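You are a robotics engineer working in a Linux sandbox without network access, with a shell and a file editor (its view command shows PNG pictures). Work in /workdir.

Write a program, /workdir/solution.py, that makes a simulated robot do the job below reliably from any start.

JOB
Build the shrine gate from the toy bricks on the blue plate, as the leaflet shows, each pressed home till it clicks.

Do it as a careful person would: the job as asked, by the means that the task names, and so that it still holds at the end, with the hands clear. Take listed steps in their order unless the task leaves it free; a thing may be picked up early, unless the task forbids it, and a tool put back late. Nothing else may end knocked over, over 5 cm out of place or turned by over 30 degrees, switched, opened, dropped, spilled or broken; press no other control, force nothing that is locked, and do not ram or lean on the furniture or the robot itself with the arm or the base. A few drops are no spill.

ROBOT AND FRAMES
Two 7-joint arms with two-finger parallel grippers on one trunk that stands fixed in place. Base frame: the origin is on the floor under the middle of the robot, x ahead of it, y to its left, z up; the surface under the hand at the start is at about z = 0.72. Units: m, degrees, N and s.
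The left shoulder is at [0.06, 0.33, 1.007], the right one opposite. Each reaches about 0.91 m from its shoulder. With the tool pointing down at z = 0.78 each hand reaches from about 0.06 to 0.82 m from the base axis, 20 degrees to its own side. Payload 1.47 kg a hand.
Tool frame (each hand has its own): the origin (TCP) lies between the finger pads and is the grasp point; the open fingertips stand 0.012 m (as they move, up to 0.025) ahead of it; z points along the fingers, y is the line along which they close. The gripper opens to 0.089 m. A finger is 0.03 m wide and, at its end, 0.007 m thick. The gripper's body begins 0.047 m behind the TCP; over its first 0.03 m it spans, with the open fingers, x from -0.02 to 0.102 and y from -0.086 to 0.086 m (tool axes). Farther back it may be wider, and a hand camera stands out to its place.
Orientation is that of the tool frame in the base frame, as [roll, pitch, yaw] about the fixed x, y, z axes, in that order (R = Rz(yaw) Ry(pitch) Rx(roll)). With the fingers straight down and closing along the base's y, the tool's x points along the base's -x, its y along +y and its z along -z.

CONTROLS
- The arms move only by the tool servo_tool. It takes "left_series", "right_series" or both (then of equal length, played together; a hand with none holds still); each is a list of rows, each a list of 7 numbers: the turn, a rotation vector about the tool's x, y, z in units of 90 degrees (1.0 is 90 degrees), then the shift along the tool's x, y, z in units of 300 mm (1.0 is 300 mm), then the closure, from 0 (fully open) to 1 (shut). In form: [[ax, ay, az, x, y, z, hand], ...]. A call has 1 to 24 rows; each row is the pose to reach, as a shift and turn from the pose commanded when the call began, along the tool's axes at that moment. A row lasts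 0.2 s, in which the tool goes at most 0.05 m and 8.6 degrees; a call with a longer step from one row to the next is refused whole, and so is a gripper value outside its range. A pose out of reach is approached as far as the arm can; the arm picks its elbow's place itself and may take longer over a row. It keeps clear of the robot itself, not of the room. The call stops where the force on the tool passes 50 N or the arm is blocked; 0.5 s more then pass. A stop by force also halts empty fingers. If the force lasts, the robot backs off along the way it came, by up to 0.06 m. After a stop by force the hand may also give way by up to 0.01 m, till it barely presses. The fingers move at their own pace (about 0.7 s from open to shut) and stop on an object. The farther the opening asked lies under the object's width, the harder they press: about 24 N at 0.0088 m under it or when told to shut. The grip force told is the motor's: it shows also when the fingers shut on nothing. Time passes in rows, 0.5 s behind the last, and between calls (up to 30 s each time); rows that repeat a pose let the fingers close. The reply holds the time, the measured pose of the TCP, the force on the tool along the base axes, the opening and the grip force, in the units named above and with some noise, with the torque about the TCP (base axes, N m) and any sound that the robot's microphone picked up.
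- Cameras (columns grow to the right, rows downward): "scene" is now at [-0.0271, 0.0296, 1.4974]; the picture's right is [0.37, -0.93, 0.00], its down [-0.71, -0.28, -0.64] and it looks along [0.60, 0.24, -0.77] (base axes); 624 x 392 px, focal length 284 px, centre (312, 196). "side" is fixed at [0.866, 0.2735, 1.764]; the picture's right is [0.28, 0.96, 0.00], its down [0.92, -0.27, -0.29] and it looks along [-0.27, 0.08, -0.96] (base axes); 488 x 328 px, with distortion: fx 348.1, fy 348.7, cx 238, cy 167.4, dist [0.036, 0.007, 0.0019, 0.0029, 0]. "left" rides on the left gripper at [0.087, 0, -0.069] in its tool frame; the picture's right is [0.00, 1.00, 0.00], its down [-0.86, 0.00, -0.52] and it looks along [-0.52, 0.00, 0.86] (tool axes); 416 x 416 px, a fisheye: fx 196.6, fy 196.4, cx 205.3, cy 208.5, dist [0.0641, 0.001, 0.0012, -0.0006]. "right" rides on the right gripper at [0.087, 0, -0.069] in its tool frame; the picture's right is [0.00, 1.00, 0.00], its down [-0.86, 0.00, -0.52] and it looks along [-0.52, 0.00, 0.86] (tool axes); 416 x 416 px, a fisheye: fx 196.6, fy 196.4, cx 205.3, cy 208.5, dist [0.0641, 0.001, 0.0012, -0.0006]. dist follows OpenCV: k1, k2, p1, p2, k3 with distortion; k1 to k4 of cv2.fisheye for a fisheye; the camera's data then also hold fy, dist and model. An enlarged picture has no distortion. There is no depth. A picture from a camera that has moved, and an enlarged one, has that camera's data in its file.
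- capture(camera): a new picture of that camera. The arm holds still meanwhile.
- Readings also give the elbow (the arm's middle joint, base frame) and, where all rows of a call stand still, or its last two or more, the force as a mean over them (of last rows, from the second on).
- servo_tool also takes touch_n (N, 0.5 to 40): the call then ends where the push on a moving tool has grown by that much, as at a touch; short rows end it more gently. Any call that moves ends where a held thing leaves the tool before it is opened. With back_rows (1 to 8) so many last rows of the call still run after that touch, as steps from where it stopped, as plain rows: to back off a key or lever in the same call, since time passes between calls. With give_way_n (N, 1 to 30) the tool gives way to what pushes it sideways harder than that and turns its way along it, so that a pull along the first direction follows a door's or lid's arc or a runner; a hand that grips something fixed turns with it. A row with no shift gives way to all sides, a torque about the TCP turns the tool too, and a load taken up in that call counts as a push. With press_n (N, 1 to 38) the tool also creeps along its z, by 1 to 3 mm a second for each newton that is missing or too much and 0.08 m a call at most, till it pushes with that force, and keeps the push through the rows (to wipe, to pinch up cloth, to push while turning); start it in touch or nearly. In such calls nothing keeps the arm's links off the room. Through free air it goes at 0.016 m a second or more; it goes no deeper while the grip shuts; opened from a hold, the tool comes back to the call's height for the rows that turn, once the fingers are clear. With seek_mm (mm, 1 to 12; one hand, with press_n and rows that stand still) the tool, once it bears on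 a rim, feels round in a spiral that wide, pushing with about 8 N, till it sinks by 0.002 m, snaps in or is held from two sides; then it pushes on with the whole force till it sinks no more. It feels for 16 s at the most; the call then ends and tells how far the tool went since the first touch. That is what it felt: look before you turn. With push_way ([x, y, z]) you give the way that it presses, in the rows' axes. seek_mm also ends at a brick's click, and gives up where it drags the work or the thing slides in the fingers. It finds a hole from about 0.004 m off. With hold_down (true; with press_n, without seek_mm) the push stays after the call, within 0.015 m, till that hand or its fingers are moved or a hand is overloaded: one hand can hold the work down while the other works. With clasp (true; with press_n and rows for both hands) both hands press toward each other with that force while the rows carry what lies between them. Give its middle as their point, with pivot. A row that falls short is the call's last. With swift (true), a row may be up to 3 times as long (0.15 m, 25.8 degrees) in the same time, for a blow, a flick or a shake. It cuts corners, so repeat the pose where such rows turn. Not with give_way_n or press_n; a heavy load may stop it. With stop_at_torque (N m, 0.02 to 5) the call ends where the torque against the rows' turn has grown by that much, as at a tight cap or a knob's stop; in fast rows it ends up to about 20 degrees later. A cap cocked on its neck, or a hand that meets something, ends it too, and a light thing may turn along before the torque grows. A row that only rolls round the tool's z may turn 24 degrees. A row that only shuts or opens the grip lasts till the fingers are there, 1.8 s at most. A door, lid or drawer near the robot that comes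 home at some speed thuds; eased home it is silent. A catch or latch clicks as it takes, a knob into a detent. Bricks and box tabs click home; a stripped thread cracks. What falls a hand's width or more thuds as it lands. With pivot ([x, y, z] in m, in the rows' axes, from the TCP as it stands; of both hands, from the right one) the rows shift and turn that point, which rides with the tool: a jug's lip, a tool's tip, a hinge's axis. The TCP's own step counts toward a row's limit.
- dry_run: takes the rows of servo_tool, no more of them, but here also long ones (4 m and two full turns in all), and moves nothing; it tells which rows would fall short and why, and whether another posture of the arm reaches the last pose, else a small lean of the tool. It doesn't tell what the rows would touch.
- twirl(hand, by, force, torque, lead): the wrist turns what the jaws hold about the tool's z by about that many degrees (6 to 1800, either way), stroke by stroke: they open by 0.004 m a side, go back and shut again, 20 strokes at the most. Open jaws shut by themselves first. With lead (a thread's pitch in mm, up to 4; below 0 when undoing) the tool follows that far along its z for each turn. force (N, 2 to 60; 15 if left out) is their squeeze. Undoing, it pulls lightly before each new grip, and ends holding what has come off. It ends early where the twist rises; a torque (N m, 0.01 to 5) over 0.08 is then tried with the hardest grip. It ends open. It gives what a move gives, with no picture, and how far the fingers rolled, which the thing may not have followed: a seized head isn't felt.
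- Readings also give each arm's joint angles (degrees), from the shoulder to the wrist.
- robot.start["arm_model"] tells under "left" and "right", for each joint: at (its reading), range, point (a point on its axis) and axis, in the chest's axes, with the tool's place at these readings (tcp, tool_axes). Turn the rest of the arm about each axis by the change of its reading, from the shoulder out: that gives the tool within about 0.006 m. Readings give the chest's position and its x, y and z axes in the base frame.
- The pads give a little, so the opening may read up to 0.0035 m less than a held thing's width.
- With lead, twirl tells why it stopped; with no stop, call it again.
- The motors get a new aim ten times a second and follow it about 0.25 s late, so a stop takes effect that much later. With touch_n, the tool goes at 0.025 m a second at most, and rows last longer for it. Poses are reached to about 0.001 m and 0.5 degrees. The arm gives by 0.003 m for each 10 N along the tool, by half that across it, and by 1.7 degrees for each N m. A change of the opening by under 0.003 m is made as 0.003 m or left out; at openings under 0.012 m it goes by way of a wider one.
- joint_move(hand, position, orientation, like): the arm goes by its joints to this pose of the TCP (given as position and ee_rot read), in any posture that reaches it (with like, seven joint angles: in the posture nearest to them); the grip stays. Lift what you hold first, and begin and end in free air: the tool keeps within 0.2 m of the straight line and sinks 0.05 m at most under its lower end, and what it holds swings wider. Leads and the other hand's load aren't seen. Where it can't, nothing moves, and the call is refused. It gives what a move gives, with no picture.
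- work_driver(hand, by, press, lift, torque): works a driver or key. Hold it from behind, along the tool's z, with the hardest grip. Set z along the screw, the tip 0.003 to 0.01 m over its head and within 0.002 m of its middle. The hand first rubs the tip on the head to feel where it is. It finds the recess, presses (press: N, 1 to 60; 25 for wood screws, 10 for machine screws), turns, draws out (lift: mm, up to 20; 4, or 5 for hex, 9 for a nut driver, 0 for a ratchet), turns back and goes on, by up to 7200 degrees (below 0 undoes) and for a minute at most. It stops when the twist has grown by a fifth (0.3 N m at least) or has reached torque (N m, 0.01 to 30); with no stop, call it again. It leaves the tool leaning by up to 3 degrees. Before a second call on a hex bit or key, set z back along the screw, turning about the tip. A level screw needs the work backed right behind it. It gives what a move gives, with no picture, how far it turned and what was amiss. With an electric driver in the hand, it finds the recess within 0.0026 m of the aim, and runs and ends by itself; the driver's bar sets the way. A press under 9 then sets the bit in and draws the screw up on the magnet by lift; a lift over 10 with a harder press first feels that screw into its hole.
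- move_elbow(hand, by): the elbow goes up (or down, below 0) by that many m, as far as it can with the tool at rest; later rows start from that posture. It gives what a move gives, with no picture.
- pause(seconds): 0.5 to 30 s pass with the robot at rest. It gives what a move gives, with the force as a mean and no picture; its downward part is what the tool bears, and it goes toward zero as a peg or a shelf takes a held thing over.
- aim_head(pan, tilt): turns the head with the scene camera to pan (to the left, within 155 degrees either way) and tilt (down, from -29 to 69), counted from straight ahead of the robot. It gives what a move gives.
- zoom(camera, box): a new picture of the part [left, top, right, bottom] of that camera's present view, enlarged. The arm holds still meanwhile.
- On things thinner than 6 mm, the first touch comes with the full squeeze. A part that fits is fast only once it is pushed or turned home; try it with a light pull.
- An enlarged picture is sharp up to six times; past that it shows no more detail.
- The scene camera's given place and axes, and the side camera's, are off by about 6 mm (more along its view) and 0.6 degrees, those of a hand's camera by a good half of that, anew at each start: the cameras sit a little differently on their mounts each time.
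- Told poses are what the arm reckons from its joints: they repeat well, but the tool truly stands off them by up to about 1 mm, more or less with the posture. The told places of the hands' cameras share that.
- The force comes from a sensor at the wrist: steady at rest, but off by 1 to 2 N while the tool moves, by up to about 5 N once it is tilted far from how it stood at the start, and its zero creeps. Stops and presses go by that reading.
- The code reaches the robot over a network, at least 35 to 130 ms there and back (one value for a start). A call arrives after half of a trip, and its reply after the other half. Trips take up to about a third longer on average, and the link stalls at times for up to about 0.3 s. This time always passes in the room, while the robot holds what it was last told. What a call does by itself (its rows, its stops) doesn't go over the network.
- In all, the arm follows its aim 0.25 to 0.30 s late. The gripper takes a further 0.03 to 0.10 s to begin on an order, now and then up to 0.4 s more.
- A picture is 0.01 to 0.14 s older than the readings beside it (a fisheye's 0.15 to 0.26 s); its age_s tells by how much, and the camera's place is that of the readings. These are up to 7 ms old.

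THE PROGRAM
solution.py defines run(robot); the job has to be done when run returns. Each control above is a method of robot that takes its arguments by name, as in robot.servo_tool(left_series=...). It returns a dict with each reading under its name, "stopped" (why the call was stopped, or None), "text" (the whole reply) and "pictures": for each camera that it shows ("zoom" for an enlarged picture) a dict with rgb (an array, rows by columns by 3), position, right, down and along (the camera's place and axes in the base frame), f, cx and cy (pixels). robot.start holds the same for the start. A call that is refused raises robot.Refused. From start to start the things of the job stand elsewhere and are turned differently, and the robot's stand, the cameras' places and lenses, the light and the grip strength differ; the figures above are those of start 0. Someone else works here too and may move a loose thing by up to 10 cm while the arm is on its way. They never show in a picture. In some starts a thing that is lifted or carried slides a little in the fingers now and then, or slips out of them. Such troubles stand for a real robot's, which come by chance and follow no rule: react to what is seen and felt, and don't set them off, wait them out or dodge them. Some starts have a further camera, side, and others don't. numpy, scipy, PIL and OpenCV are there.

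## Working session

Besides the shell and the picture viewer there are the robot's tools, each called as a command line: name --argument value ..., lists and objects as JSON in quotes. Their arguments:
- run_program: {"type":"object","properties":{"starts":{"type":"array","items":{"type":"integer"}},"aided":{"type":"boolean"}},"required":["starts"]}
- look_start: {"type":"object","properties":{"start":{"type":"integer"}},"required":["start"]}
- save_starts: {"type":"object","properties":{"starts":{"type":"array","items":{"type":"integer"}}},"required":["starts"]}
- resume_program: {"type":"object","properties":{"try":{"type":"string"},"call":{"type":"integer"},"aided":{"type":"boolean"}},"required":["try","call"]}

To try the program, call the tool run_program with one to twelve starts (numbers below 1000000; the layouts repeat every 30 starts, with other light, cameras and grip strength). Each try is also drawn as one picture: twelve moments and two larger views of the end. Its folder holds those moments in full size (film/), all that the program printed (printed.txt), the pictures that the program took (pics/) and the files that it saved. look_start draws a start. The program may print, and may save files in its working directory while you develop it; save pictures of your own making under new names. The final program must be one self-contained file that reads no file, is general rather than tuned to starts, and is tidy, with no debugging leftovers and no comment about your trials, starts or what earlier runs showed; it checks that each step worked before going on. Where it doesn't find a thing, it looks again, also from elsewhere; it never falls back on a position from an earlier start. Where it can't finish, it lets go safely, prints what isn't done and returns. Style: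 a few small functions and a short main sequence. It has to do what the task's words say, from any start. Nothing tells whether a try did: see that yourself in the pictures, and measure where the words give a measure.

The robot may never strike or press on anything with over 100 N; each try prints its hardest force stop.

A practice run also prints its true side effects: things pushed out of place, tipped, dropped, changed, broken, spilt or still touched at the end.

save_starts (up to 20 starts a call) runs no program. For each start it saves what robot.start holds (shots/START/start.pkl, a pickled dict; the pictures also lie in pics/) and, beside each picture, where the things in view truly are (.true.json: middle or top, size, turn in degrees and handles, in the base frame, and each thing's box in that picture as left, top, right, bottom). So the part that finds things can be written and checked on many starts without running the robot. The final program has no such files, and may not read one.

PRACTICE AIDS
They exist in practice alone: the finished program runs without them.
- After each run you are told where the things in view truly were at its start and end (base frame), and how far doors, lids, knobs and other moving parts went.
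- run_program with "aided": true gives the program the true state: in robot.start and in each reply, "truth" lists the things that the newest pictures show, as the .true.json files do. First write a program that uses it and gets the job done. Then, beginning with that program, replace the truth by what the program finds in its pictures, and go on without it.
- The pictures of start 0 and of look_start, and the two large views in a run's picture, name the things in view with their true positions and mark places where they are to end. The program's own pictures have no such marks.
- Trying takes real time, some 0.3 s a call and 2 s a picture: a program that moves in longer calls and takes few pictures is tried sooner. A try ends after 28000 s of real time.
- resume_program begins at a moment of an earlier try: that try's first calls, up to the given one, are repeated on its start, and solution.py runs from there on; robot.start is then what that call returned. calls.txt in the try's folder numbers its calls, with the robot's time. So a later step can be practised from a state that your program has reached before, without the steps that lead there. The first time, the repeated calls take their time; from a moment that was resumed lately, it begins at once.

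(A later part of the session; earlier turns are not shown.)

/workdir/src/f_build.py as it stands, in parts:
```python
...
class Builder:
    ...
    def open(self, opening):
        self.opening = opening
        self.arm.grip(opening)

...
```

```bash
cd /workdir; python3 - <<'E'
import json
for c in ('scene','side','left','right'):
    try: t=json.load(open(f'shots/15/pics/000_{c}.true.json'))
    except Exception as e: print(e); continue
    print(c)
    for o in (t if isinstance(t,list) else t.get('things',t)):
        print('  ',json.dumps(o)[:260])
    break
E
```

```text
scene
   {"name": "blue base plate", "centre": [0.625, 0.356, 0.725], "size": [0.16, 0.064, 0.011], "yaw": 83.0, "tilt": 0, "foot_top_z": [0.72, 0.731], "box": [250, 169, 295, 193]}
   {"name": "grey two-by-two brick", "centre": [0.619, 0.565, 0.732], "size": [0.032, 0.032, 0.023], "yaw": -108.0, "tilt": 0, "foot_top_z": [0.72, 0.743]}
   {"name": "grey two-by-two brick", "centre": [0.492, 0.139, 0.732], "size": [0.032, 0.032, 0.023], "yaw": -75.0, "tilt": 0, "foot_top_z": [0.72, 0.743], "box": [315, 215, 325, 226]}
   {"name": "red two-by-two brick", "centre": [0.729, 0.624, 0.732], "size": [0.032, 0.032, 0.023], "yaw": -118.0, "tilt": 0, "foot_top_z": [0.72, 0.743]}
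   {"name": "red two-by-two brick", "centre": [0.534, 0.311, 0.732], "size": [0.032, 0.032, 0.023], "yaw": -72.0, "tilt": 0, "foot_top_z": [0.72, 0.743], "box": [270, 195, 280, 206]}
   {"name": "red two-by-two brick", "centre": [0.501, 0.226, 0.732], "size": [0.032, 0.032, 0.023], "yaw": -120.0, "tilt": 0, "foot_top_z": [0.72, 0.743], "box": [289, 206, 302, 219]}
   {"name": "red two-by-eight building plate", "centre": [0.563, 0.034, 0.725], "size": [0.128, 0.032, 0.011], "yaw": -91.0, "tilt": 0, "foot_top_z": [0.72, 0.731], "box": [335, 203, 374, 220]}
   {"name": "yellow two-by-two brick", "centre": [0.556, 0.581, 0.732], "size": [0.032, 0.032, 0.023], "yaw": -108.0, "tilt": 0, "foot_top_z": [0.72, 0.743]}
   {"name": "red two-by-two brick", "centre": [0.702, 0.433, 0.732], "size": [0.032, 0.032, 0.023], "yaw": -109.0, "tilt": 0, "foot_top_z": [0.72, 0.743], "box": [255, 156, 267, 167]}
   {"name": "red two-by-two brick", "centre": [0.682, 0.519, 0.732], "size": [0.032, 0.032, 0.023], "yaw": 126.0, "tilt": 0, "foot_top_z": [0.72, 0.743], "box": [233, 156, 244, 167]}
   {"name": "red two-by-eight brick", "centre": [0.814, 0.113, 0.732], "size": [0.128, 0.032, 0.023], "yaw": 83.0, "tilt": 0, "foot_top_z": [0.72, 0.743], "box": [330, 157, 361, 166]}
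   {"name": "black two-by-four brick", "centre": [0.673, 0.204, 0.732], "size": [0.064, 0.032, 0.023], "yaw": -97.0, "tilt": 0, "foot_top_z": [0.72, 0.743], "box": [306, 171, 325, 185]}
   {"name": "black two-by-three sloped brick", "centre": [0.717, 0.099, 0.732], "size": [0.048, 0.032, 0.023], "yaw": -58.0, "tilt": 0, "foot_top_z": [0.72, 0.743], "box": [338, 171, 352, 181]}
   {"name": "black two-by-three sloped brick", "centre": [0.749, 0.508, 0.732], "size": [0.048, 0.032, 0.023], "yaw": 61.0, "tilt": 0, "foot_top_z": [0.72, 0.743], "box": [242, 147, 255, 157]}
   {"name": "leaflet", "centre": [0.37, 0.546, 0.866], "size": [0.42, 0.193, 0.265], "yaw": 158.0, "tilt": 4, "foot_top_z": [0.719, 1.013], "box": [155, 130, 257, 240]}
   {"name": "toy box", "centre": [0.29, -0.062, 0.809], "size": [0.22, 0.2, 0.178], "yaw": 90.0, "tilt": 0, "foot_top_z": [0.72, 0.898], "box": [326, 223, 434, 344]}
```

View /workdir/runs/029_start15/pics/000_scene.png

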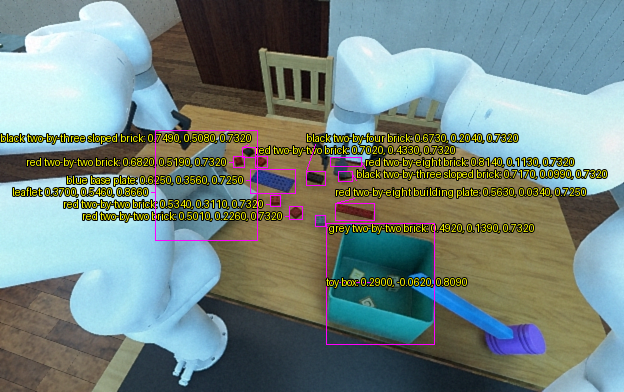

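View /workdir/runs/029_start15/pics/000_side.png

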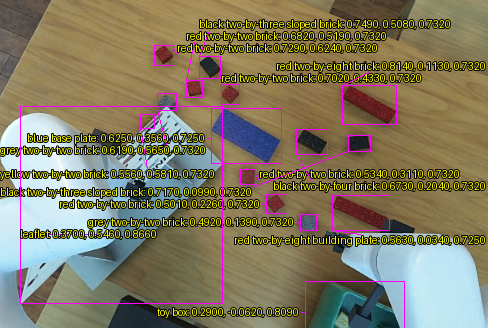

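View /workdir/runs/029_start15/pics/000_left.png

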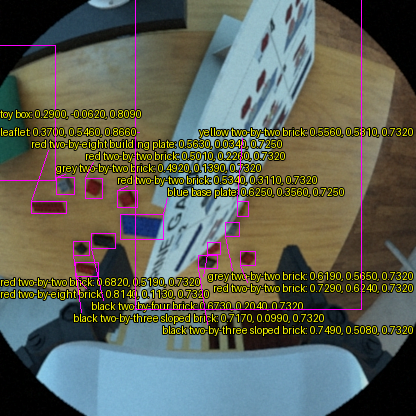

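run_program --starts '[120,121,125,126,127,128,129,130,131,132,133,135]' --aided true

```text
start 120: the program ran to its end; ended at 764 s after 458 calls; force stops 0; side effects: none; picture: runs/030_start120/film.png
truly, at the start (base frame, m): blue base plate middle [0.696, 0.366, 0.725], turned 110.0 degrees; grey two-by-two brick middle [0.549, 0.57, 0.732], turned -62.0 degrees; grey two-by-two brick middle [0.653, -0.012, 0.732], turned -119.0 degrees; red two-by-two brick middle [0.557, 0.437, 0.732], turned -73.0 degrees; red two-by-two brick middle [0.61, 0.609, 0.732], turned -119.0 degrees; red two-by-two brick middle [0.602, 0.275, 0.732], turned -95.0 degrees; red two-by-two brick middle [0.483, 0.258, 0.732], turned -110.0 degrees; red two-by-eight building plate middle [0.463, 0.069, 0.725], turned -79.0 degrees; yellow two-by-two brick middle [0.517, 0.516, 0.732], turned -93.0 degrees; red two-by-two brick middle [0.705, 0.507, 0.732], turned -84.0 degrees; red two-by-two brick middle [0.646, 0.521, 0.732], turned 101.0 degrees; red two-by-eight brick middle [0.698, 0.097, 0.732], turned 76.0 degrees; black two-by-four brick middle [0.626, 0.199, 0.732], turned -108.0 degrees; black two-by-three sloped brick middle [0.7, 0.21, 0.732], turned -64.0 degrees; black two-by-three sloped brick middle [0.698, 0.567, 0.732], turned 86.0 degrees; leaflet middle [0.378, 0.575, 0.853], turned 91.0 degrees
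truly, at the end (base frame, m): blue base plate middle [0.693, 0.365, 0.725], turned 111.0 degrees; grey two-by-two brick middle [0.704, 0.335, 0.738], turned -159.0 degrees; grey two-by-two brick middle [0.681, 0.395, 0.738], turned -159.0 degrees; red two-by-two brick middle [0.681, 0.395, 0.757], turned -159.0 degrees; red two-by-two brick middle [0.704, 0.335, 0.802], turned 111.0 degrees; red two-by-two brick middle [0.704, 0.335, 0.777], turned -69.0 degrees; red two-by-two brick middle [0.681, 0.395, 0.802], turned 21.0 degrees; red two-by-eight building plate middle [0.693, 0.365, 0.789], turned -69.0 degrees; yellow two-by-two brick middle [0.693, 0.365, 0.802], turned -159.0 degrees; red two-by-two brick middle [0.681, 0.395, 0.777], turned -69.0 degrees; red two-by-two brick middle [0.704, 0.335, 0.757], turned 21.0 degrees; red two-by-eight brick middle [0.693, 0.365, 0.821], turned 111.0 degrees; black two-by-four brick middle [0.693, 0.365, 0.841], turned -69.0 degrees; black two-by-three sloped brick middle [0.673, 0.418, 0.841], turned 111.0 degrees; black two-by-three sloped brick middle [0.713, 0.313, 0.841], turned -69.0 degrees; toy mallet middle [0.25, -0.264, 0.859], turned 90.0 degrees
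Setback: the grey 2x2 brick is not in the fingers.
  recover at 52 step 1
tamp 10 351 True clicks False True
Setback: the left arm did not get where it should (stopped in row 5 (left hand): the held thing left the tool;
  recover at 391 step 12
The shrine gate is built.

start 121: the program crashed; ended at 569 s after 339 calls; force stops 0; side effects: none; picture: runs/030_start121/film.png
truly, at the start (base frame, m): blue base plate middle [0.691, 0.347, 0.725], turned 75.0 degrees; grey two-by-two brick middle [0.629, 0.567, 0.732], turned -98.0 degrees; grey two-by-two brick middle [0.715, 0.034, 0.732], turned -55.0 degrees; red two-by-two brick middle [0.557, 0.438, 0.732], turned -65.0 degrees; red two-by-two brick middle [0.645, 0.689, 0.732], turned -111.0 degrees; red two-by-two brick middle [0.576, 0.291, 0.732], turned -67.0 degrees; red two-by-two brick middle [0.498, 0.208, 0.732], turned -91.0 degrees; red two-by-eight building plate middle [0.481, 0.092, 0.725], turned -81.0 degrees; yellow two-by-two brick middle [0.533, 0.525, 0.732], turned -93.0 degrees; red two-by-two brick middle [0.784, 0.461, 0.732], turned -89.0 degrees; red two-by-two brick middle [0.714, 0.494, 0.732], turned 80.0 degrees; red two-by-eight brick middle [0.701, 0.146, 0.732], turned 97.0 degrees; black two-by-four brick middle [0.63, 0.189, 0.732], turned -74.0 degrees; black two-by-three sloped brick middle [0.591, 0.087, 0.732], turned -94.0 degrees; black two-by-three sloped brick middle [0.739, 0.566, 0.732], turned 73.0 degrees; leaflet middle [0.35, 0.468, 0.853], turned 106.0 degrees
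truly, at the end (base frame, m): blue base plate middle [0.687, 0.346, 0.725], turned 75.0 degrees; grey two-by-two brick middle [0.696, 0.377, 0.738], turned 165.0 degrees; grey two-by-two brick middle [0.679, 0.315, 0.738], turned -105.0 degrees; red two-by-two brick middle [0.696, 0.377, 0.777], turned -15.0 degrees; red two-by-two brick middle [0.679, 0.315, 0.777], turned -105.0 degrees; red two-by-two brick middle [0.696, 0.377, 0.757], turned -15.0 degrees; red two-by-two brick middle [0.696, 0.377, 0.802], turned 75.0 degrees; red two-by-eight building plate middle [0.688, 0.346, 0.789], turned -105.0 degrees; yellow two-by-two brick middle [0.688, 0.346, 0.802], turned 165.0 degrees; red two-by-two brick middle [0.69, 0.455, 0.736], turned -51.0 degrees; red two-by-two brick middle [0.679, 0.315, 0.757], turned -15.0 degrees; red two-by-eight brick middle [0.701, 0.146, 0.732], turned 97.0 degrees; black two-by-four brick middle [0.63, 0.189, 0.732], turned -74.0 degrees; black two-by-three sloped brick middle [0.591, 0.087, 0.732], turned -94.0 degrees; black two-by-three sloped brick middle [0.567, 0.626, 0.732], turned 59.0 degrees; leaflet middle [0.35, 0.468, 0.853], turned 106.0 degrees
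miss 7 271
Setback: the left arm did not get where it should (stopped in row 7 (left hand): the held thing left the tool;
  recover at 319 step 9
Traceback (most recent call last):
  File "solution.py", line 1428, in run
    try: _run(_P)
         ~~~~^^^^
  File "solution.py", line 1314, in run
    persist(functools.partial(builder.build_in, step), builder.recover, 10)
    ~~~~~~~^^^^^^^^^^^^^^^^^^^^^^^^^^^^^^^^^^^^^^^^^^^^^^^^^^^^^^^^^^^^^^^^
  File "solution.py", line 1301, in persist
    remedy()
    ~~~~~~^^
  File "solution.py", line 1390, in g
    try: r = f(s, *a, **k)
             ~^^^^^^^^^^^^
  File "solution.py", line 1285, in recover
    self.survey(self.overview())
    ~~~~~~~~~~~^^^^^^^^^^^^^^^^^
  File "solution.py", line 1109, in survey
    if place is None or not scene.add_fallen(self.overview(place), kinds):
                            ~~~~~~~~~~~~~~~~^^^^^^^^^^^^^^^^^^^^^^^^^^^^^
  File "solution.py", line 1394, in g
    if post: _say(name, post(s, c, r, *a), _last, 'cpu %.1f' % (_tm.process_time() - t))
                        ~~~~^^^^^^^^^^^^^
  File "solution.py", line 1405, in _fallen
    print('fallen', _P.n, _pp(s.loose[-1]), max(_last))
                                            ~~~^^^^^^^
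TypeError: '>' not supported between instances of 'str' and 'int'

start 125: the program crashed; ended at 112 s after 45 calls; force stops 0; side effects: none; picture: runs/030_start125/film.png
truly, at the start (base frame, m): blue base plate middle [0.648, 0.341, 0.725], turned 82.0 degrees; grey two-by-two brick middle [0.736, 0.489, 0.732], turned -118.0 degrees; grey two-by-two brick middle [0.606, 0.082, 0.732], turned -64.0 degrees; red two-by-two brick middle [0.493, 0.339, 0.732], turned -68.0 degrees; red two-by-two brick middle [0.562, 0.652, 0.732], turned -72.0 degrees; red two-by-two brick middle [0.567, 0.335, 0.732], turned -124.0 degrees; red two-by-two brick middle [0.581, 0.181, 0.732], turned -77.0 degrees; red two-by-eight building plate middle [0.477, 0.06, 0.725], turned -98.0 degrees; yellow two-by-two brick middle [0.485, 0.397, 0.732], turned -98.0 degrees; red two-by-two brick middle [0.797, 0.46, 0.732], turned -118.0 degrees; red two-by-two brick middle [0.55, 0.508, 0.732], turned 97.0 degrees; red two-by-eight brick middle [0.748, 0.103, 0.732], turned 114.0 degrees; black two-by-four brick middle [0.509, 0.267, 0.732], turned -97.0 degrees; black two-by-three sloped brick middle [0.655, 0.166, 0.732], turned -55.0 degrees; black two-by-three sloped brick middle [0.708, 0.566, 0.732], turned 98.0 degrees; leaflet middle [0.303, 0.437, 0.853], turned 94.0 degrees
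truly, at the end (base frame, m): blue base plate middle [0.648, 0.341, 0.725], turned 82.0 degrees; grey two-by-two brick middle [0.736, 0.489, 0.732], turned -118.0 degrees; grey two-by-two brick middle [0.606, 0.082, 0.732], turned -64.0 degrees; red two-by-two brick middle [0.493, 0.339, 0.732], turned -68.0 degrees; red two-by-two brick middle [0.562, 0.652, 0.732], turned -72.0 degrees; red two-by-two brick middle [0.567, 0.335, 0.732], turned -124.0 degrees; red two-by-two brick middle [0.581, 0.181, 0.732], turned -77.0 degrees; red two-by-eight building plate middle [0.477, 0.06, 0.725], turned -98.0 degrees; yellow two-by-two brick middle [0.485, 0.397, 0.732], turned -98.0 degrees; red two-by-two brick middle [0.797, 0.46, 0.732], turned -118.0 degrees; red two-by-two brick middle [0.55, 0.508, 0.732], turned 97.0 degrees; red two-by-eight brick middle [0.693, 0.046, 0.732], turned 116.0 degrees; black two-by-four brick middle [0.509, 0.267, 0.732], turned -97.0 degrees; black two-by-three sloped brick middle [0.655, 0.166, 0.732], turned -55.0 degrees; black two-by-three sloped brick middle [0.708, 0.566, 0.732], turned 98.0 degrees; toy box middle [0.29, -0.062, 0.809], turned 90.0 degrees
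Setback: the red 2x8 brick is not where it was seen.
  recover at 26 step 0
Traceback (most recent call last):
  File "solution.py", line 1428, in run
    try: _run(_P)
         ~~~~^^^^
  File "solution.py", line 1314, in run
    persist(functools.partial(builder.build_in, step), builder.recover, 10)
    ~~~~~~~^^^^^^^^^^^^^^^^^^^^^^^^^^^^^^^^^^^^^^^^^^^^^^^^^^^^^^^^^^^^^^^^
  File "solution.py", line 1301, in persist
    remedy()
    ~~~~~~^^
  File "solution.py", line 1390, in g
    try: r = f(s, *a, **k)
             ~^^^^^^^^^^^^
  File "solution.py", line 1285, in recover
    self.survey(self.overview())
    ~~~~~~~~~~~^^^^^^^^^^^^^^^^^
  File "solution.py", line 1109, in survey
    if place is None or not scene.add_fallen(self.overview(place), kinds):
                            ~~~~~~~~~~~~~~~~^^^^^^^^^^^^^^^^^^^^^^^^^^^^^
  File "solution.py", line 1394, in g
    if post: _say(name, post(s, c, r, *a), _last, 'cpu %.1f' % (_tm.process_time() - t))
                        ~~~~^^^^^^^^^^^^^
  File "solution.py", line 1405, in _fallen
    print('fallen', _P.n, _pp(s.loose[-1]), max(_last))
                                            ~~~^^^^^^^
TypeError: '>' not supported between instances of 'str' and 'int'

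start 126: the program ran to its end; ended at 761 s after 448 calls; force stops 1, the hardest at 50 N; side effects: none; picture: runs/030_start126/film.png
truly, at the start (base frame, m): blue base plate middle [0.685, 0.372, 0.725], turned 103.0 degrees; grey two-by-two brick middle [0.538, 0.542, 0.732], turned -86.0 degrees; grey two-by-two brick middle [0.578, 0.003, 0.732], turned -87.0 degrees; red two-by-two brick middle [0.581, 0.305, 0.732], turned -103.0 degrees; red two-by-two brick middle [0.736, 0.674, 0.732], turned -110.0 degrees; red two-by-two brick middle [0.546, 0.391, 0.732], turned -73.0 degrees; red two-by-two brick middle [0.502, 0.202, 0.732], turned -114.0 degrees; red two-by-eight building plate middle [0.512, 0.082, 0.725], turned -93.0 degrees; yellow two-by-two brick middle [0.556, 0.463, 0.732], turned -80.0 degrees; red two-by-two brick middle [0.779, 0.45, 0.732], turned -67.0 degrees; red two-by-two brick middle [0.663, 0.528, 0.732], turned 106.0 degrees; red two-by-eight brick middle [0.695, 0.029, 0.732], turned 66.0 degrees; black two-by-four brick middle [0.624, 0.188, 0.732], turned -60.0 degrees; black two-by-three sloped brick middle [0.693, 0.137, 0.732], turned -80.0 degrees; black two-by-three sloped brick middle [0.737, 0.518, 0.732], turned 93.0 degrees; leaflet middle [0.317, 0.588, 0.853], turned 92.0 degrees
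truly, at the end (base frame, m): blue base plate middle [0.68, 0.371, 0.725], turned 104.0 degrees; grey two-by-two brick middle [0.672, 0.402, 0.738], turned -166.0 degrees; grey two-by-two brick middle [0.688, 0.34, 0.738], turned 14.0 degrees; red two-by-two brick middle [0.672, 0.402, 0.757], turned -166.0 degrees; red two-by-two brick middle [0.688, 0.34, 0.802], turned 104.0 degrees; red two-by-two brick middle [0.688, 0.34, 0.757], turned -166.0 degrees; red two-by-two brick middle [0.688, 0.34, 0.776], turned -166.0 degrees; red two-by-eight building plate middle [0.68, 0.371, 0.789], turned -76.0 degrees; yellow two-by-two brick middle [0.68, 0.371, 0.802], turned -166.0 degrees; red two-by-two brick middle [0.672, 0.402, 0.802], turned 14.0 degrees; red two-by-two brick middle [0.672, 0.402, 0.777], turned 14.0 degrees; red two-by-eight brick middle [0.68, 0.371, 0.821], turned 104.0 degrees; black two-by-four brick middle [0.68, 0.371, 0.841], turned -76.0 degrees; black two-by-three sloped brick middle [0.693, 0.317, 0.841], turned -76.0 degrees; black two-by-three sloped brick middle [0.666, 0.426, 0.841], turned 104.0 degrees
miss 10 335
tamp 10 363 True clicks False True
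The shrine gate is built.

start 127: the program ran to its end; ended at 824 s after 495 calls; force stops 0; side effects: none; picture: runs/030_start127/film.png
truly, at the start (base frame, m): blue base plate middle [0.63, 0.331, 0.725], turned 98.0 degrees; grey two-by-two brick middle [0.735, 0.468, 0.732], turned -90.0 degrees; grey two-by-two brick middle [0.566, -0.002, 0.732], turned -102.0 degrees; red two-by-two brick middle [0.55, 0.425, 0.732], turned -80.0 degrees; red two-by-two brick middle [0.638, 0.62, 0.732], turned -108.0 degrees; red two-by-two brick middle [0.532, 0.338, 0.732], turned -78.0 degrees; red two-by-two brick middle [0.542, 0.148, 0.732], turned -114.0 degrees; red two-by-eight building plate middle [0.444, 0.132, 0.725], turned -95.0 degrees; yellow two-by-two brick middle [0.62, 0.559, 0.732], turned -103.0 degrees; red two-by-two brick middle [0.803, 0.396, 0.732], turned -55.0 degrees; red two-by-two brick middle [0.579, 0.479, 0.732], turned 79.0 degrees; red two-by-eight brick middle [0.675, 0.122, 0.732], turned 83.0 degrees; black two-by-four brick middle [0.526, 0.26, 0.732], turned -99.0 degrees; black two-by-three sloped brick middle [0.611, 0.092, 0.732], turned -96.0 degrees; black two-by-three sloped brick middle [0.802, 0.575, 0.732], turned 56.0 degrees; leaflet middle [0.382, 0.434, 0.853], turned 91.0 degrees
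truly, at the end (base frame, m): blue base plate middle [0.625, 0.329, 0.725], turned 98.0 degrees; grey two-by-two brick middle [0.621, 0.361, 0.738], turned -172.0 degrees; grey two-by-two brick middle [0.63, 0.297, 0.738], turned 8.0 degrees; red two-by-two brick middle [0.63, 0.297, 0.757], turned -172.0 degrees; red two-by-two brick middle [0.621, 0.361, 0.802], turned 8.0 degrees; red two-by-two brick middle [0.63, 0.298, 0.802], turned -82.0 degrees; red two-by-two brick middle [0.621, 0.361, 0.777], turned -172.0 degrees; red two-by-eight building plate middle [0.626, 0.329, 0.789], turned -82.0 degrees; yellow two-by-two brick middle [0.626, 0.329, 0.802], turned -172.0 degrees; red two-by-two brick middle [0.63, 0.298, 0.777], turned -172.0 degrees; red two-by-two brick middle [0.621, 0.361, 0.757], turned 98.0 degrees; red two-by-eight brick middle [0.626, 0.329, 0.821], turned 98.0 degrees; black two-by-four brick middle [0.626, 0.329, 0.841], turned -82.0 degrees; black two-by-three sloped brick middle [0.618, 0.385, 0.841], turned 98.0 degrees; black two-by-three sloped brick middle [0.633, 0.274, 0.841], turned -82.0 degrees; leaflet middle [0.382, 0.434, 0.853], turned 91.0 degrees
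Setback: the red 2x2 brick is not where it was seen.
  recover at 148 step 3
tamp 10 409 True clicks False True
The shrine gate is built.

start 128: the program ran to its end; ended at 751 s after 453 calls; force stops 0; side effects: none; picture: runs/030_start128/film.png
truly, at the start (base frame, m): blue base plate middle [0.659, 0.292, 0.725], turned 64.0 degrees; grey two-by-two brick middle [0.564, 0.565, 0.732], turned -76.0 degrees; grey two-by-two brick middle [0.619, 0.082, 0.732], turned -80.0 degrees; red two-by-two brick middle [0.583, 0.416, 0.732], turned -87.0 degrees; red two-by-two brick middle [0.757, 0.619, 0.732], turned -54.0 degrees; red two-by-two brick middle [0.551, 0.358, 0.732], turned -103.0 degrees; red two-by-two brick middle [0.637, 0.135, 0.732], turned -84.0 degrees; red two-by-eight building plate middle [0.544, 0.047, 0.725], turned -83.0 degrees; yellow two-by-two brick middle [0.543, 0.495, 0.732], turned -78.0 degrees; red two-by-two brick middle [0.772, 0.379, 0.732], turned -103.0 degrees; red two-by-two brick middle [0.661, 0.479, 0.732], turned 103.0 degrees; red two-by-eight brick middle [0.708, 0.063, 0.732], turned 68.0 degrees; black two-by-four brick middle [0.554, 0.291, 0.732], turned -93.0 degrees; black two-by-three sloped brick middle [0.494, 0.22, 0.732], turned -103.0 degrees; black two-by-three sloped brick middle [0.689, 0.598, 0.732], turned 67.0 degrees; leaflet middle [0.353, 0.52, 0.853], turned 102.0 degrees
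truly, at the end (base frame, m): blue base plate middle [0.652, 0.289, 0.725], turned 64.0 degrees; grey two-by-two brick middle [0.638, 0.26, 0.738], turned -26.0 degrees; grey two-by-two brick middle [0.666, 0.317, 0.738], turned -116.0 degrees; red two-by-two brick middle [0.666, 0.317, 0.757], turned -26.0 degrees; red two-by-two brick middle [0.638, 0.26, 0.802], turned 154.0 degrees; red two-by-two brick middle [0.638, 0.26, 0.777], turned -116.0 degrees; red two-by-two brick middle [0.638, 0.26, 0.757], turned -26.0 degrees; red two-by-eight building plate middle [0.652, 0.289, 0.789], turned -116.0 degrees; yellow two-by-two brick middle [0.652, 0.289, 0.802], turned -26.0 degrees; red two-by-two brick middle [0.666, 0.317, 0.802], turned -26.0 degrees; red two-by-two brick middle [0.666, 0.317, 0.777], turned 154.0 degrees; red two-by-eight brick middle [0.652, 0.289, 0.821], turned 64.0 degrees; black two-by-four brick middle [0.652, 0.289, 0.841], turned -116.0 degrees; black two-by-three sloped brick middle [0.677, 0.339, 0.841], turned 64.0 degrees; black two-by-three sloped brick middle [0.627, 0.238, 0.841], turned -116.0 degrees; leaflet middle [0.353, 0.52, 0.853], turned 102.0 degrees
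Setback: the red 2x2 brick is not where it was seen.
  recover at 153 step 4
tamp 10 367 True clicks False True
The shrine gate is built.

start 129: the program ran to its end; ended at 804 s after 495 calls; force stops 0; side effects: none; picture: runs/030_start129/film.png
truly, at the start (base frame, m): blue base plate middle [0.649, 0.311, 0.725], turned 84.0 degrees; grey two-by-two brick middle [0.618, 0.448, 0.732], turned -96.0 degrees; grey two-by-two brick middle [0.642, -0.016, 0.732], turned -106.0 degrees; red two-by-two brick middle [0.536, 0.421, 0.732], turned -58.0 degrees; red two-by-two brick middle [0.711, 0.676, 0.732], turned -100.0 degrees; red two-by-two brick middle [0.57, 0.35, 0.732], turned -97.0 degrees; red two-by-two brick middle [0.507, 0.189, 0.732], turned -124.0 degrees; red two-by-eight building plate middle [0.532, 0.042, 0.725], turned -105.0 degrees; yellow two-by-two brick middle [0.535, 0.5, 0.732], turned -69.0 degrees; red two-by-two brick middle [0.796, 0.405, 0.732], turned -58.0 degrees; red two-by-two brick middle [0.595, 0.518, 0.732], turned 96.0 degrees; red two-by-eight brick middle [0.676, 0.087, 0.732], turned 88.0 degrees; black two-by-four brick middle [0.532, 0.263, 0.732], turned -91.0 degrees; black two-by-three sloped brick middle [0.622, 0.153, 0.732], turned -99.0 degrees; black two-by-three sloped brick middle [0.76, 0.569, 0.732], turned 62.0 degrees; leaflet middle [0.338, 0.466, 0.853], turned 79.0 degrees
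truly, at the end (base frame, m): blue base plate middle [0.642, 0.312, 0.725], turned 83.0 degrees; grey two-by-two brick middle [0.646, 0.344, 0.738], turned 173.0 degrees; grey two-by-two brick middle [0.638, 0.28, 0.738], turned -7.0 degrees; red two-by-two brick middle [0.638, 0.28, 0.757], turned -7.0 degrees; red two-by-two brick middle [0.638, 0.28, 0.802], turned 173.0 degrees; red two-by-two brick middle [0.646, 0.344, 0.757], turned 173.0 degrees; red two-by-two brick middle [0.638, 0.28, 0.777], turned -97.0 degrees; red two-by-eight building plate middle [0.642, 0.312, 0.789], turned -97.0 degrees; yellow two-by-two brick middle [0.642, 0.312, 0.802], turned -7.0 degrees; red two-by-two brick middle [0.646, 0.344, 0.776], turned -7.0 degrees; red two-by-two brick middle [0.646, 0.344, 0.802], turned 173.0 degrees; red two-by-eight brick middle [0.642, 0.312, 0.821], turned 83.0 degrees; black two-by-four brick middle [0.642, 0.312, 0.841], turned -97.0 degrees; black two-by-three sloped brick middle [0.649, 0.368, 0.84], turned 83.0 degrees; black two-by-three sloped brick middle [0.636, 0.256, 0.841], turned -97.0 degrees; toy mallet middle [0.25, -0.264, 0.859], turned 90.0 degrees
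Setback: the red 2x2 brick is not where it was seen.
  recover at 185 step 5
miss 5 219
miss 5 228
Setback: the left arm did not get where it should (stopped in row 7 (left hand): the held thing left the tool;
  recover at 303 step 8
tamp 10 410 True clicks False True
The shrine gate is built.

start 130: the program ran to its end; ended at 851 s after 528 calls; force stops 0; side effects: none; picture: runs/030_start130/film.png
truly, at the start (base frame, m): blue base plate middle [0.647, 0.341, 0.725], turned 86.0 degrees; grey two-by-two brick middle [0.565, 0.564, 0.732], turned -112.0 degrees; grey two-by-two brick middle [0.506, 0.055, 0.732], turned -94.0 degrees; red two-by-two brick middle [0.57, 0.438, 0.732], turned -122.0 degrees; red two-by-two brick middle [0.532, 0.666, 0.732], turned -57.0 degrees; red two-by-two brick middle [0.548, 0.316, 0.732], turned -82.0 degrees; red two-by-two brick middle [0.567, 0.255, 0.732], turned -78.0 degrees; red two-by-eight building plate middle [0.453, 0.162, 0.725], turned -113.0 degrees; yellow two-by-two brick middle [0.51, 0.513, 0.732], turned -101.0 degrees; red two-by-two brick middle [0.729, 0.451, 0.732], turned -79.0 degrees; red two-by-two brick middle [0.702, 0.51, 0.732], turned 89.0 degrees; red two-by-eight brick middle [0.792, 0.175, 0.732], turned 67.0 degrees; black two-by-four brick middle [0.625, 0.184, 0.732], turned -56.0 degrees; black two-by-three sloped brick middle [0.707, 0.206, 0.732], turned -75.0 degrees; black two-by-three sloped brick middle [0.782, 0.539, 0.732], turned 114.0 degrees; leaflet middle [0.342, 0.571, 0.853], turned 92.0 degrees
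truly, at the end (base frame, m): blue base plate middle [0.641, 0.341, 0.725], turned 86.0 degrees; grey two-by-two brick middle [0.643, 0.373, 0.738], turned -94.0 degrees; grey two-by-two brick middle [0.639, 0.309, 0.738], turned -4.0 degrees; red two-by-two brick middle [0.639, 0.309, 0.757], turned -94.0 degrees; red two-by-two brick middle [0.639, 0.309, 0.802], turned 176.0 degrees; red two-by-two brick middle [0.643, 0.373, 0.777], turned -4.0 degrees; red two-by-two brick middle [0.643, 0.373, 0.757], turned -4.0 degrees; red two-by-eight building plate middle [0.641, 0.341, 0.789], turned -94.0 degrees; yellow two-by-two brick middle [0.641, 0.341, 0.802], turned 176.0 degrees; red two-by-two brick middle [0.639, 0.309, 0.777], turned -4.0 degrees; red two-by-two brick middle [0.644, 0.373, 0.802], turned 176.0 degrees; red two-by-eight brick middle [0.641, 0.341, 0.821], turned 86.0 degrees; black two-by-four brick middle [0.641, 0.341, 0.841], turned -94.0 degrees; black two-by-three sloped brick middle [0.645, 0.397, 0.841], turned 86.0 degrees; black two-by-three sloped brick middle [0.637, 0.285, 0.841], turned -94.0 degrees; toy mallet middle [0.25, -0.264, 0.859], turned 90.0 degrees
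Setback: the red 2x2 brick is not where it was seen.
  recover at 98 step 2
tamp 10 439 True clicks False False
The shrine gate is built.

start 131: the program ran to its end; ended at 681 s after 425 calls; force stops 0; side effects: none; picture: runs/030_start131/film.png
truly, at the start (base frame, m): blue base plate middle [0.693, 0.343, 0.725], turned 80.0 degrees; grey two-by-two brick middle [0.545, 0.575, 0.732], turned -72.0 degrees; grey two-by-two brick middle [0.687, -0.016, 0.732], turned -81.0 degrees; red two-by-two brick middle [0.56, 0.441, 0.732], turned -107.0 degrees; red two-by-two brick middle [0.584, 0.637, 0.732], turned -75.0 degrees; red two-by-two brick middle [0.591, 0.364, 0.732], turned -114.0 degrees; red two-by-two brick middle [0.597, 0.17, 0.732], turned -119.0 degrees; red two-by-eight building plate middle [0.555, 0.056, 0.725], turned -90.0 degrees; yellow two-by-two brick middle [0.637, 0.576, 0.732], turned -63.0 degrees; red two-by-two brick middle [0.8, 0.437, 0.732], turned -81.0 degrees; red two-by-two brick middle [0.661, 0.503, 0.732], turned 80.0 degrees; red two-by-eight brick middle [0.731, 0.143, 0.732], turned 70.0 degrees; black two-by-four brick middle [0.556, 0.287, 0.732], turned -116.0 degrees; black two-by-three sloped brick middle [0.659, 0.128, 0.732], turned -102.0 degrees; black two-by-three sloped brick middle [0.731, 0.564, 0.732], turned 84.0 degrees; leaflet middle [0.364, 0.465, 0.853], turned 101.0 degrees
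truly, at the end (base frame, m): blue base plate middle [0.689, 0.341, 0.725], turned 79.0 degrees; grey two-by-two brick middle [0.695, 0.372, 0.738], turned -11.0 degrees; grey two-by-two brick middle [0.683, 0.309, 0.738], turned -11.0 degrees; red two-by-two brick middle [0.695, 0.372, 0.777], turned 169.0 degrees; red two-by-two brick middle [0.695, 0.372, 0.802], turned -11.0 degrees; red two-by-two brick middle [0.695, 0.372, 0.757], turned 169.0 degrees; red two-by-two brick middle [0.683, 0.309, 0.777], turned 169.0 degrees; red two-by-eight building plate middle [0.689, 0.341, 0.789], turned -101.0 degrees; yellow two-by-two brick middle [0.689, 0.341, 0.802], turned -11.0 degrees; red two-by-two brick middle [0.683, 0.309, 0.802], turned 169.0 degrees; red two-by-two brick middle [0.683, 0.309, 0.757], turned -11.0 degrees; red two-by-eight brick middle [0.689, 0.341, 0.821], turned 79.0 degrees; black two-by-four brick middle [0.689, 0.341, 0.841], turned -101.0 degrees; black two-by-three sloped brick middle [0.7, 0.396, 0.841], turned 79.0 degrees; black two-by-three sloped brick middle [0.678, 0.286, 0.841], turned -101.0 degrees; leaflet middle [0.364, 0.465, 0.853], turned 101.0 degrees
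tamp 10 338 True clicks False True
The shrine gate is built.

start 132: the program ran to its end; ended at 803 s after 496 calls; force stops 0; side effects: none; picture: runs/030_start132/film.png
truly, at the start (base frame, m): blue base plate middle [0.666, 0.377, 0.725], turned 87.0 degrees; grey two-by-two brick middle [0.753, 0.585, 0.732], turned -125.0 degrees; grey two-by-two brick middle [0.705, 0.032, 0.732], turned -86.0 degrees; red two-by-two brick middle [0.524, 0.298, 0.732], turned -116.0 degrees; red two-by-two brick middle [0.588, 0.647, 0.732], turned -91.0 degrees; red two-by-two brick middle [0.59, 0.31, 0.732], turned -91.0 degrees; red two-by-two brick middle [0.562, 0.137, 0.732], turned -123.0 degrees; red two-by-eight building plate middle [0.478, 0.089, 0.725], turned -101.0 degrees; yellow two-by-two brick middle [0.544, 0.415, 0.732], turned -91.0 degrees; red two-by-two brick middle [0.744, 0.474, 0.732], turned -88.0 degrees; red two-by-two brick middle [0.658, 0.538, 0.732], turned 114.0 degrees; red two-by-eight brick middle [0.789, 0.173, 0.732], turned 52.0 degrees; black two-by-four brick middle [0.617, 0.217, 0.732], turned -107.0 degrees; black two-by-three sloped brick middle [0.68, 0.161, 0.732], turned -95.0 degrees; black two-by-three sloped brick middle [0.812, 0.498, 0.732], turned 84.0 degrees; leaflet middle [0.322, 0.383, 0.853], turned 87.0 degrees
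truly, at the end (base frame, m): blue base plate middle [0.661, 0.377, 0.725], turned 87.0 degrees; grey two-by-two brick middle [0.662, 0.409, 0.738], turned -93.0 degrees; grey two-by-two brick middle [0.659, 0.346, 0.738], turned -3.0 degrees; red two-by-two brick middle [0.662, 0.409, 0.777], turned 177.0 degrees; red two-by-two brick middle [0.659, 0.346, 0.802], turned 177.0 degrees; red two-by-two brick middle [0.662, 0.409, 0.757], turned -3.0 degrees; red two-by-two brick middle [0.663, 0.409, 0.802], turned -3.0 degrees; red two-by-eight building plate middle [0.661, 0.378, 0.789], turned -93.0 degrees; yellow two-by-two brick middle [0.661, 0.377, 0.802], turned -93.0 degrees; red two-by-two brick middle [0.659, 0.346, 0.757], turned 177.0 degrees; red two-by-two brick middle [0.659, 0.346, 0.777], turned 177.0 degrees; red two-by-eight brick middle [0.661, 0.377, 0.821], turned 87.0 degrees; black two-by-four brick middle [0.661, 0.377, 0.841], turned -93.0 degrees; black two-by-three sloped brick middle [0.664, 0.433, 0.841], turned 87.0 degrees; black two-by-three sloped brick middle [0.658, 0.321, 0.841], turned -93.0 degrees; leaflet middle [0.322, 0.383, 0.853], turned 87.0 degrees
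tamp 10 401 True clicks False True
miss 11 428
The shrine gate is built.

start 133: the program crashed; ended at 154 s after 65 calls; force stops 0; side effects: none; picture: runs/030_start133/film.png
truly, at the start (base frame, m): blue base plate middle [0.672, 0.382, 0.725], turned 99.0 degrees; grey two-by-two brick middle [0.546, 0.57, 0.732], turned -71.0 degrees; grey two-by-two brick middle [0.53, 0.043, 0.732], turned -108.0 degrees; red two-by-two brick middle [0.513, 0.418, 0.732], turned -88.0 degrees; red two-by-two brick middle [0.668, 0.667, 0.732], turned -85.0 degrees; red two-by-two brick middle [0.647, 0.249, 0.732], turned -122.0 degrees; red two-by-two brick middle [0.523, 0.172, 0.732], turned -119.0 degrees; red two-by-eight building plate middle [0.421, 0.203, 0.725], turned -92.0 degrees; yellow two-by-two brick middle [0.631, 0.556, 0.732], turned -88.0 degrees; red two-by-two brick middle [0.751, 0.424, 0.732], turned -98.0 degrees; red two-by-two brick middle [0.714, 0.544, 0.732], turned 92.0 degrees; red two-by-eight brick middle [0.688, 0.09, 0.732], turned 111.0 degrees; black two-by-four brick middle [0.531, 0.279, 0.732], turned -96.0 degrees; black two-by-three sloped brick middle [0.72, 0.222, 0.732], turned -123.0 degrees; black two-by-three sloped brick middle [0.783, 0.592, 0.732], turned 63.0 degrees; letter block middle [0.32, -0.01, 0.741], turned 165.0 degrees
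truly, at the end (base frame, m): blue base plate middle [0.672, 0.382, 0.725], turned 99.0 degrees; grey two-by-two brick middle [0.546, 0.57, 0.732], turned -71.0 degrees; grey two-by-two brick middle [0.53, 0.043, 0.732], turned -108.0 degrees; red two-by-two brick middle [0.513, 0.418, 0.732], turned -88.0 degrees; red two-by-two brick middle [0.668, 0.667, 0.732], turned -85.0 degrees; red two-by-two brick middle [0.647, 0.249, 0.732], turned -122.0 degrees; red two-by-two brick middle [0.523, 0.172, 0.732], turned -119.0 degrees; red two-by-eight building plate middle [0.596, 0.042, 0.725], turned -91.0 degrees; yellow two-by-two brick middle [0.631, 0.556, 0.732], turned -88.0 degrees; red two-by-two brick middle [0.751, 0.424, 0.732], turned -98.0 degrees; red two-by-two brick middle [0.714, 0.544, 0.732], turned 92.0 degrees; red two-by-eight brick middle [0.688, 0.09, 0.732], turned 111.0 degrees; black two-by-four brick middle [0.531, 0.279, 0.732], turned -96.0 degrees; black two-by-three sloped brick middle [0.72, 0.222, 0.732], turned -123.0 degrees; black two-by-three sloped brick middle [0.587, 0.681, 0.732], turned 63.0 degrees; toy box middle [0.29, -0.062, 0.809], turned 90.0 degrees
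Setback: the left arm did not get where it should (stopped in row 6 (left hand): the held thing left the tool;
  recover at 45 step 0
Traceback (most recent call last):
  File "solution.py", line 1428, in run
    try: _run(_P)
         ~~~~^^^^
  File "solution.py", line 1314, in run
    persist(functools.partial(builder.build_in, step), builder.recover, 10)
    ~~~~~~~^^^^^^^^^^^^^^^^^^^^^^^^^^^^^^^^^^^^^^^^^^^^^^^^^^^^^^^^^^^^^^^^
  File "solution.py", line 1301, in persist
    remedy()
    ~~~~~~^^
  File "solution.py", line 1390, in g
    try: r = f(s, *a, **k)
             ~^^^^^^^^^^^^
  File "solution.py", line 1285, in recover
    self.survey(self.overview())
    ~~~~~~~~~~~^^^^^^^^^^^^^^^^^
  File "solution.py", line 1109, in survey
    if place is None or not scene.add_fallen(self.overview(place), kinds):
                            ~~~~~~~~~~~~~~~~^^^^^^^^^^^^^^^^^^^^^^^^^^^^^
  File "solution.py", line 1394, in g
    if post: _say(name, post(s, c, r, *a), _last, 'cpu %.1f' % (_tm.process_time() - t))
                        ~~~~^^^^^^^^^^^^^
  File "solution.py", line 1405, in _fallen
    print('fallen', _P.n, _pp(s.loose[-1]), max(_last))
                                            ~~~^^^^^^^
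TypeError: '>' not supported between instances of 'str' and 'int'

start 135: the program crashed; ended at 77 s after 30 calls; force stops 0; side effects: none; picture: runs/030_start135/film.png
truly, at the start (base frame, m): blue base plate middle [0.625, 0.356, 0.725], turned 83.0 degrees; grey two-by-two brick middle [0.619, 0.565, 0.732], turned -108.0 degrees; grey two-by-two brick middle [0.492, 0.139, 0.732], turned -75.0 degrees; red two-by-two brick middle [0.729, 0.624, 0.732], turned -118.0 degrees; red two-by-two brick middle [0.534, 0.311, 0.732], turned -72.0 degrees; red two-by-two brick middle [0.501, 0.226, 0.732], turned -120.0 degrees; red two-by-eight building plate middle [0.563, 0.034, 0.725], turned -91.0 degrees; yellow two-by-two brick middle [0.556, 0.581, 0.732], turned -108.0 degrees; red two-by-two brick middle [0.702, 0.433, 0.732], turned -109.0 degrees; red two-by-two brick middle [0.682, 0.519, 0.732], turned 126.0 degrees; red two-by-eight brick middle [0.814, 0.113, 0.732], turned 83.0 degrees; black two-by-four brick middle [0.673, 0.204, 0.732], turned -97.0 degrees; black two-by-three sloped brick middle [0.717, 0.099, 0.732], turned -58.0 degrees; black two-by-three sloped brick middle [0.749, 0.508, 0.732], turned 61.0 degrees; leaflet middle [0.37, 0.546, 0.866], turned 158.0 degrees; toy box middle [0.29, -0.062, 0.809], turned 90.0 degrees
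truly, at the end (base frame, m): blue base plate middle [0.625, 0.356, 0.725], turned 83.0 degrees; grey two-by-two brick middle [0.619, 0.565, 0.732], turned -108.0 degrees; grey two-by-two brick middle [0.492, 0.139, 0.732], turned -75.0 degrees; red two-by-two brick middle [0.729, 0.624, 0.732], turned -118.0 degrees; red two-by-two brick middle [0.534, 0.311, 0.732], turned -72.0 degrees; red two-by-two brick middle [0.501, 0.226, 0.732], turned -120.0 degrees; red two-by-eight building plate middle [0.563, 0.034, 0.725], turned -91.0 degrees; yellow two-by-two brick middle [0.556, 0.581, 0.732], turned -108.0 degrees; red two-by-two brick middle [0.702, 0.433, 0.732], turned -109.0 degrees; red two-by-two brick middle [0.682, 0.519, 0.732], turned 126.0 degrees; red two-by-eight brick middle [0.814, 0.113, 0.732], turned 83.0 degrees; black two-by-four brick middle [0.673, 0.204, 0.732], turned -97.0 degrees; black two-by-three sloped brick middle [0.717, 0.099, 0.732], turned -58.0 degrees; black two-by-three sloped brick middle [0.749, 0.508, 0.732], turned 61.0 degrees; letter block middle [0.32, -0.01, 0.741], turned 165.0 degrees; toy box middle [0.29, -0.062, 0.809], turned 90.0 degrees
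Traceback (most recent call last):
  File "solution.py", line 1428, in run
    try: _run(_P)
         ~~~~^^^^
  File "solution.py", line 1312, in run
    persist(builder.calibrate, builder.recover, 3)
    ~~~~~~~^^^^^^^^^^^^^^^^^^^^^^^^^^^^^^^^^^^^^^^
  File "solution.py", line 1302, in persist
    return action()
  File "solution.py", line 1099, in calibrate
    self.survey(views)
    ~~~~~~~~~~~^^^^^^^
  File "solution.py", line 1109, in survey
    if place is None or not scene.add_fallen(self.overview(place), kinds):
                            ~~~~~~~~~~~~~~~~^^^^^^^^^^^^^^^^^^^^^^^^^^^^^
  File "solution.py", line 1394, in g
    if post: _say(name, post(s, c, r, *a), _last, 'cpu %.1f' % (_tm.process_time() - t))
                        ~~~~^^^^^^^^^^^^^
  File "solution.py", line 1405, in _fallen
    print('fallen', _P.n, _pp(s.loose[-1]), max(_last))
                                            ~~~^^^^^^^
TypeError: '>' not supported between instances of 'str' and 'int'
```

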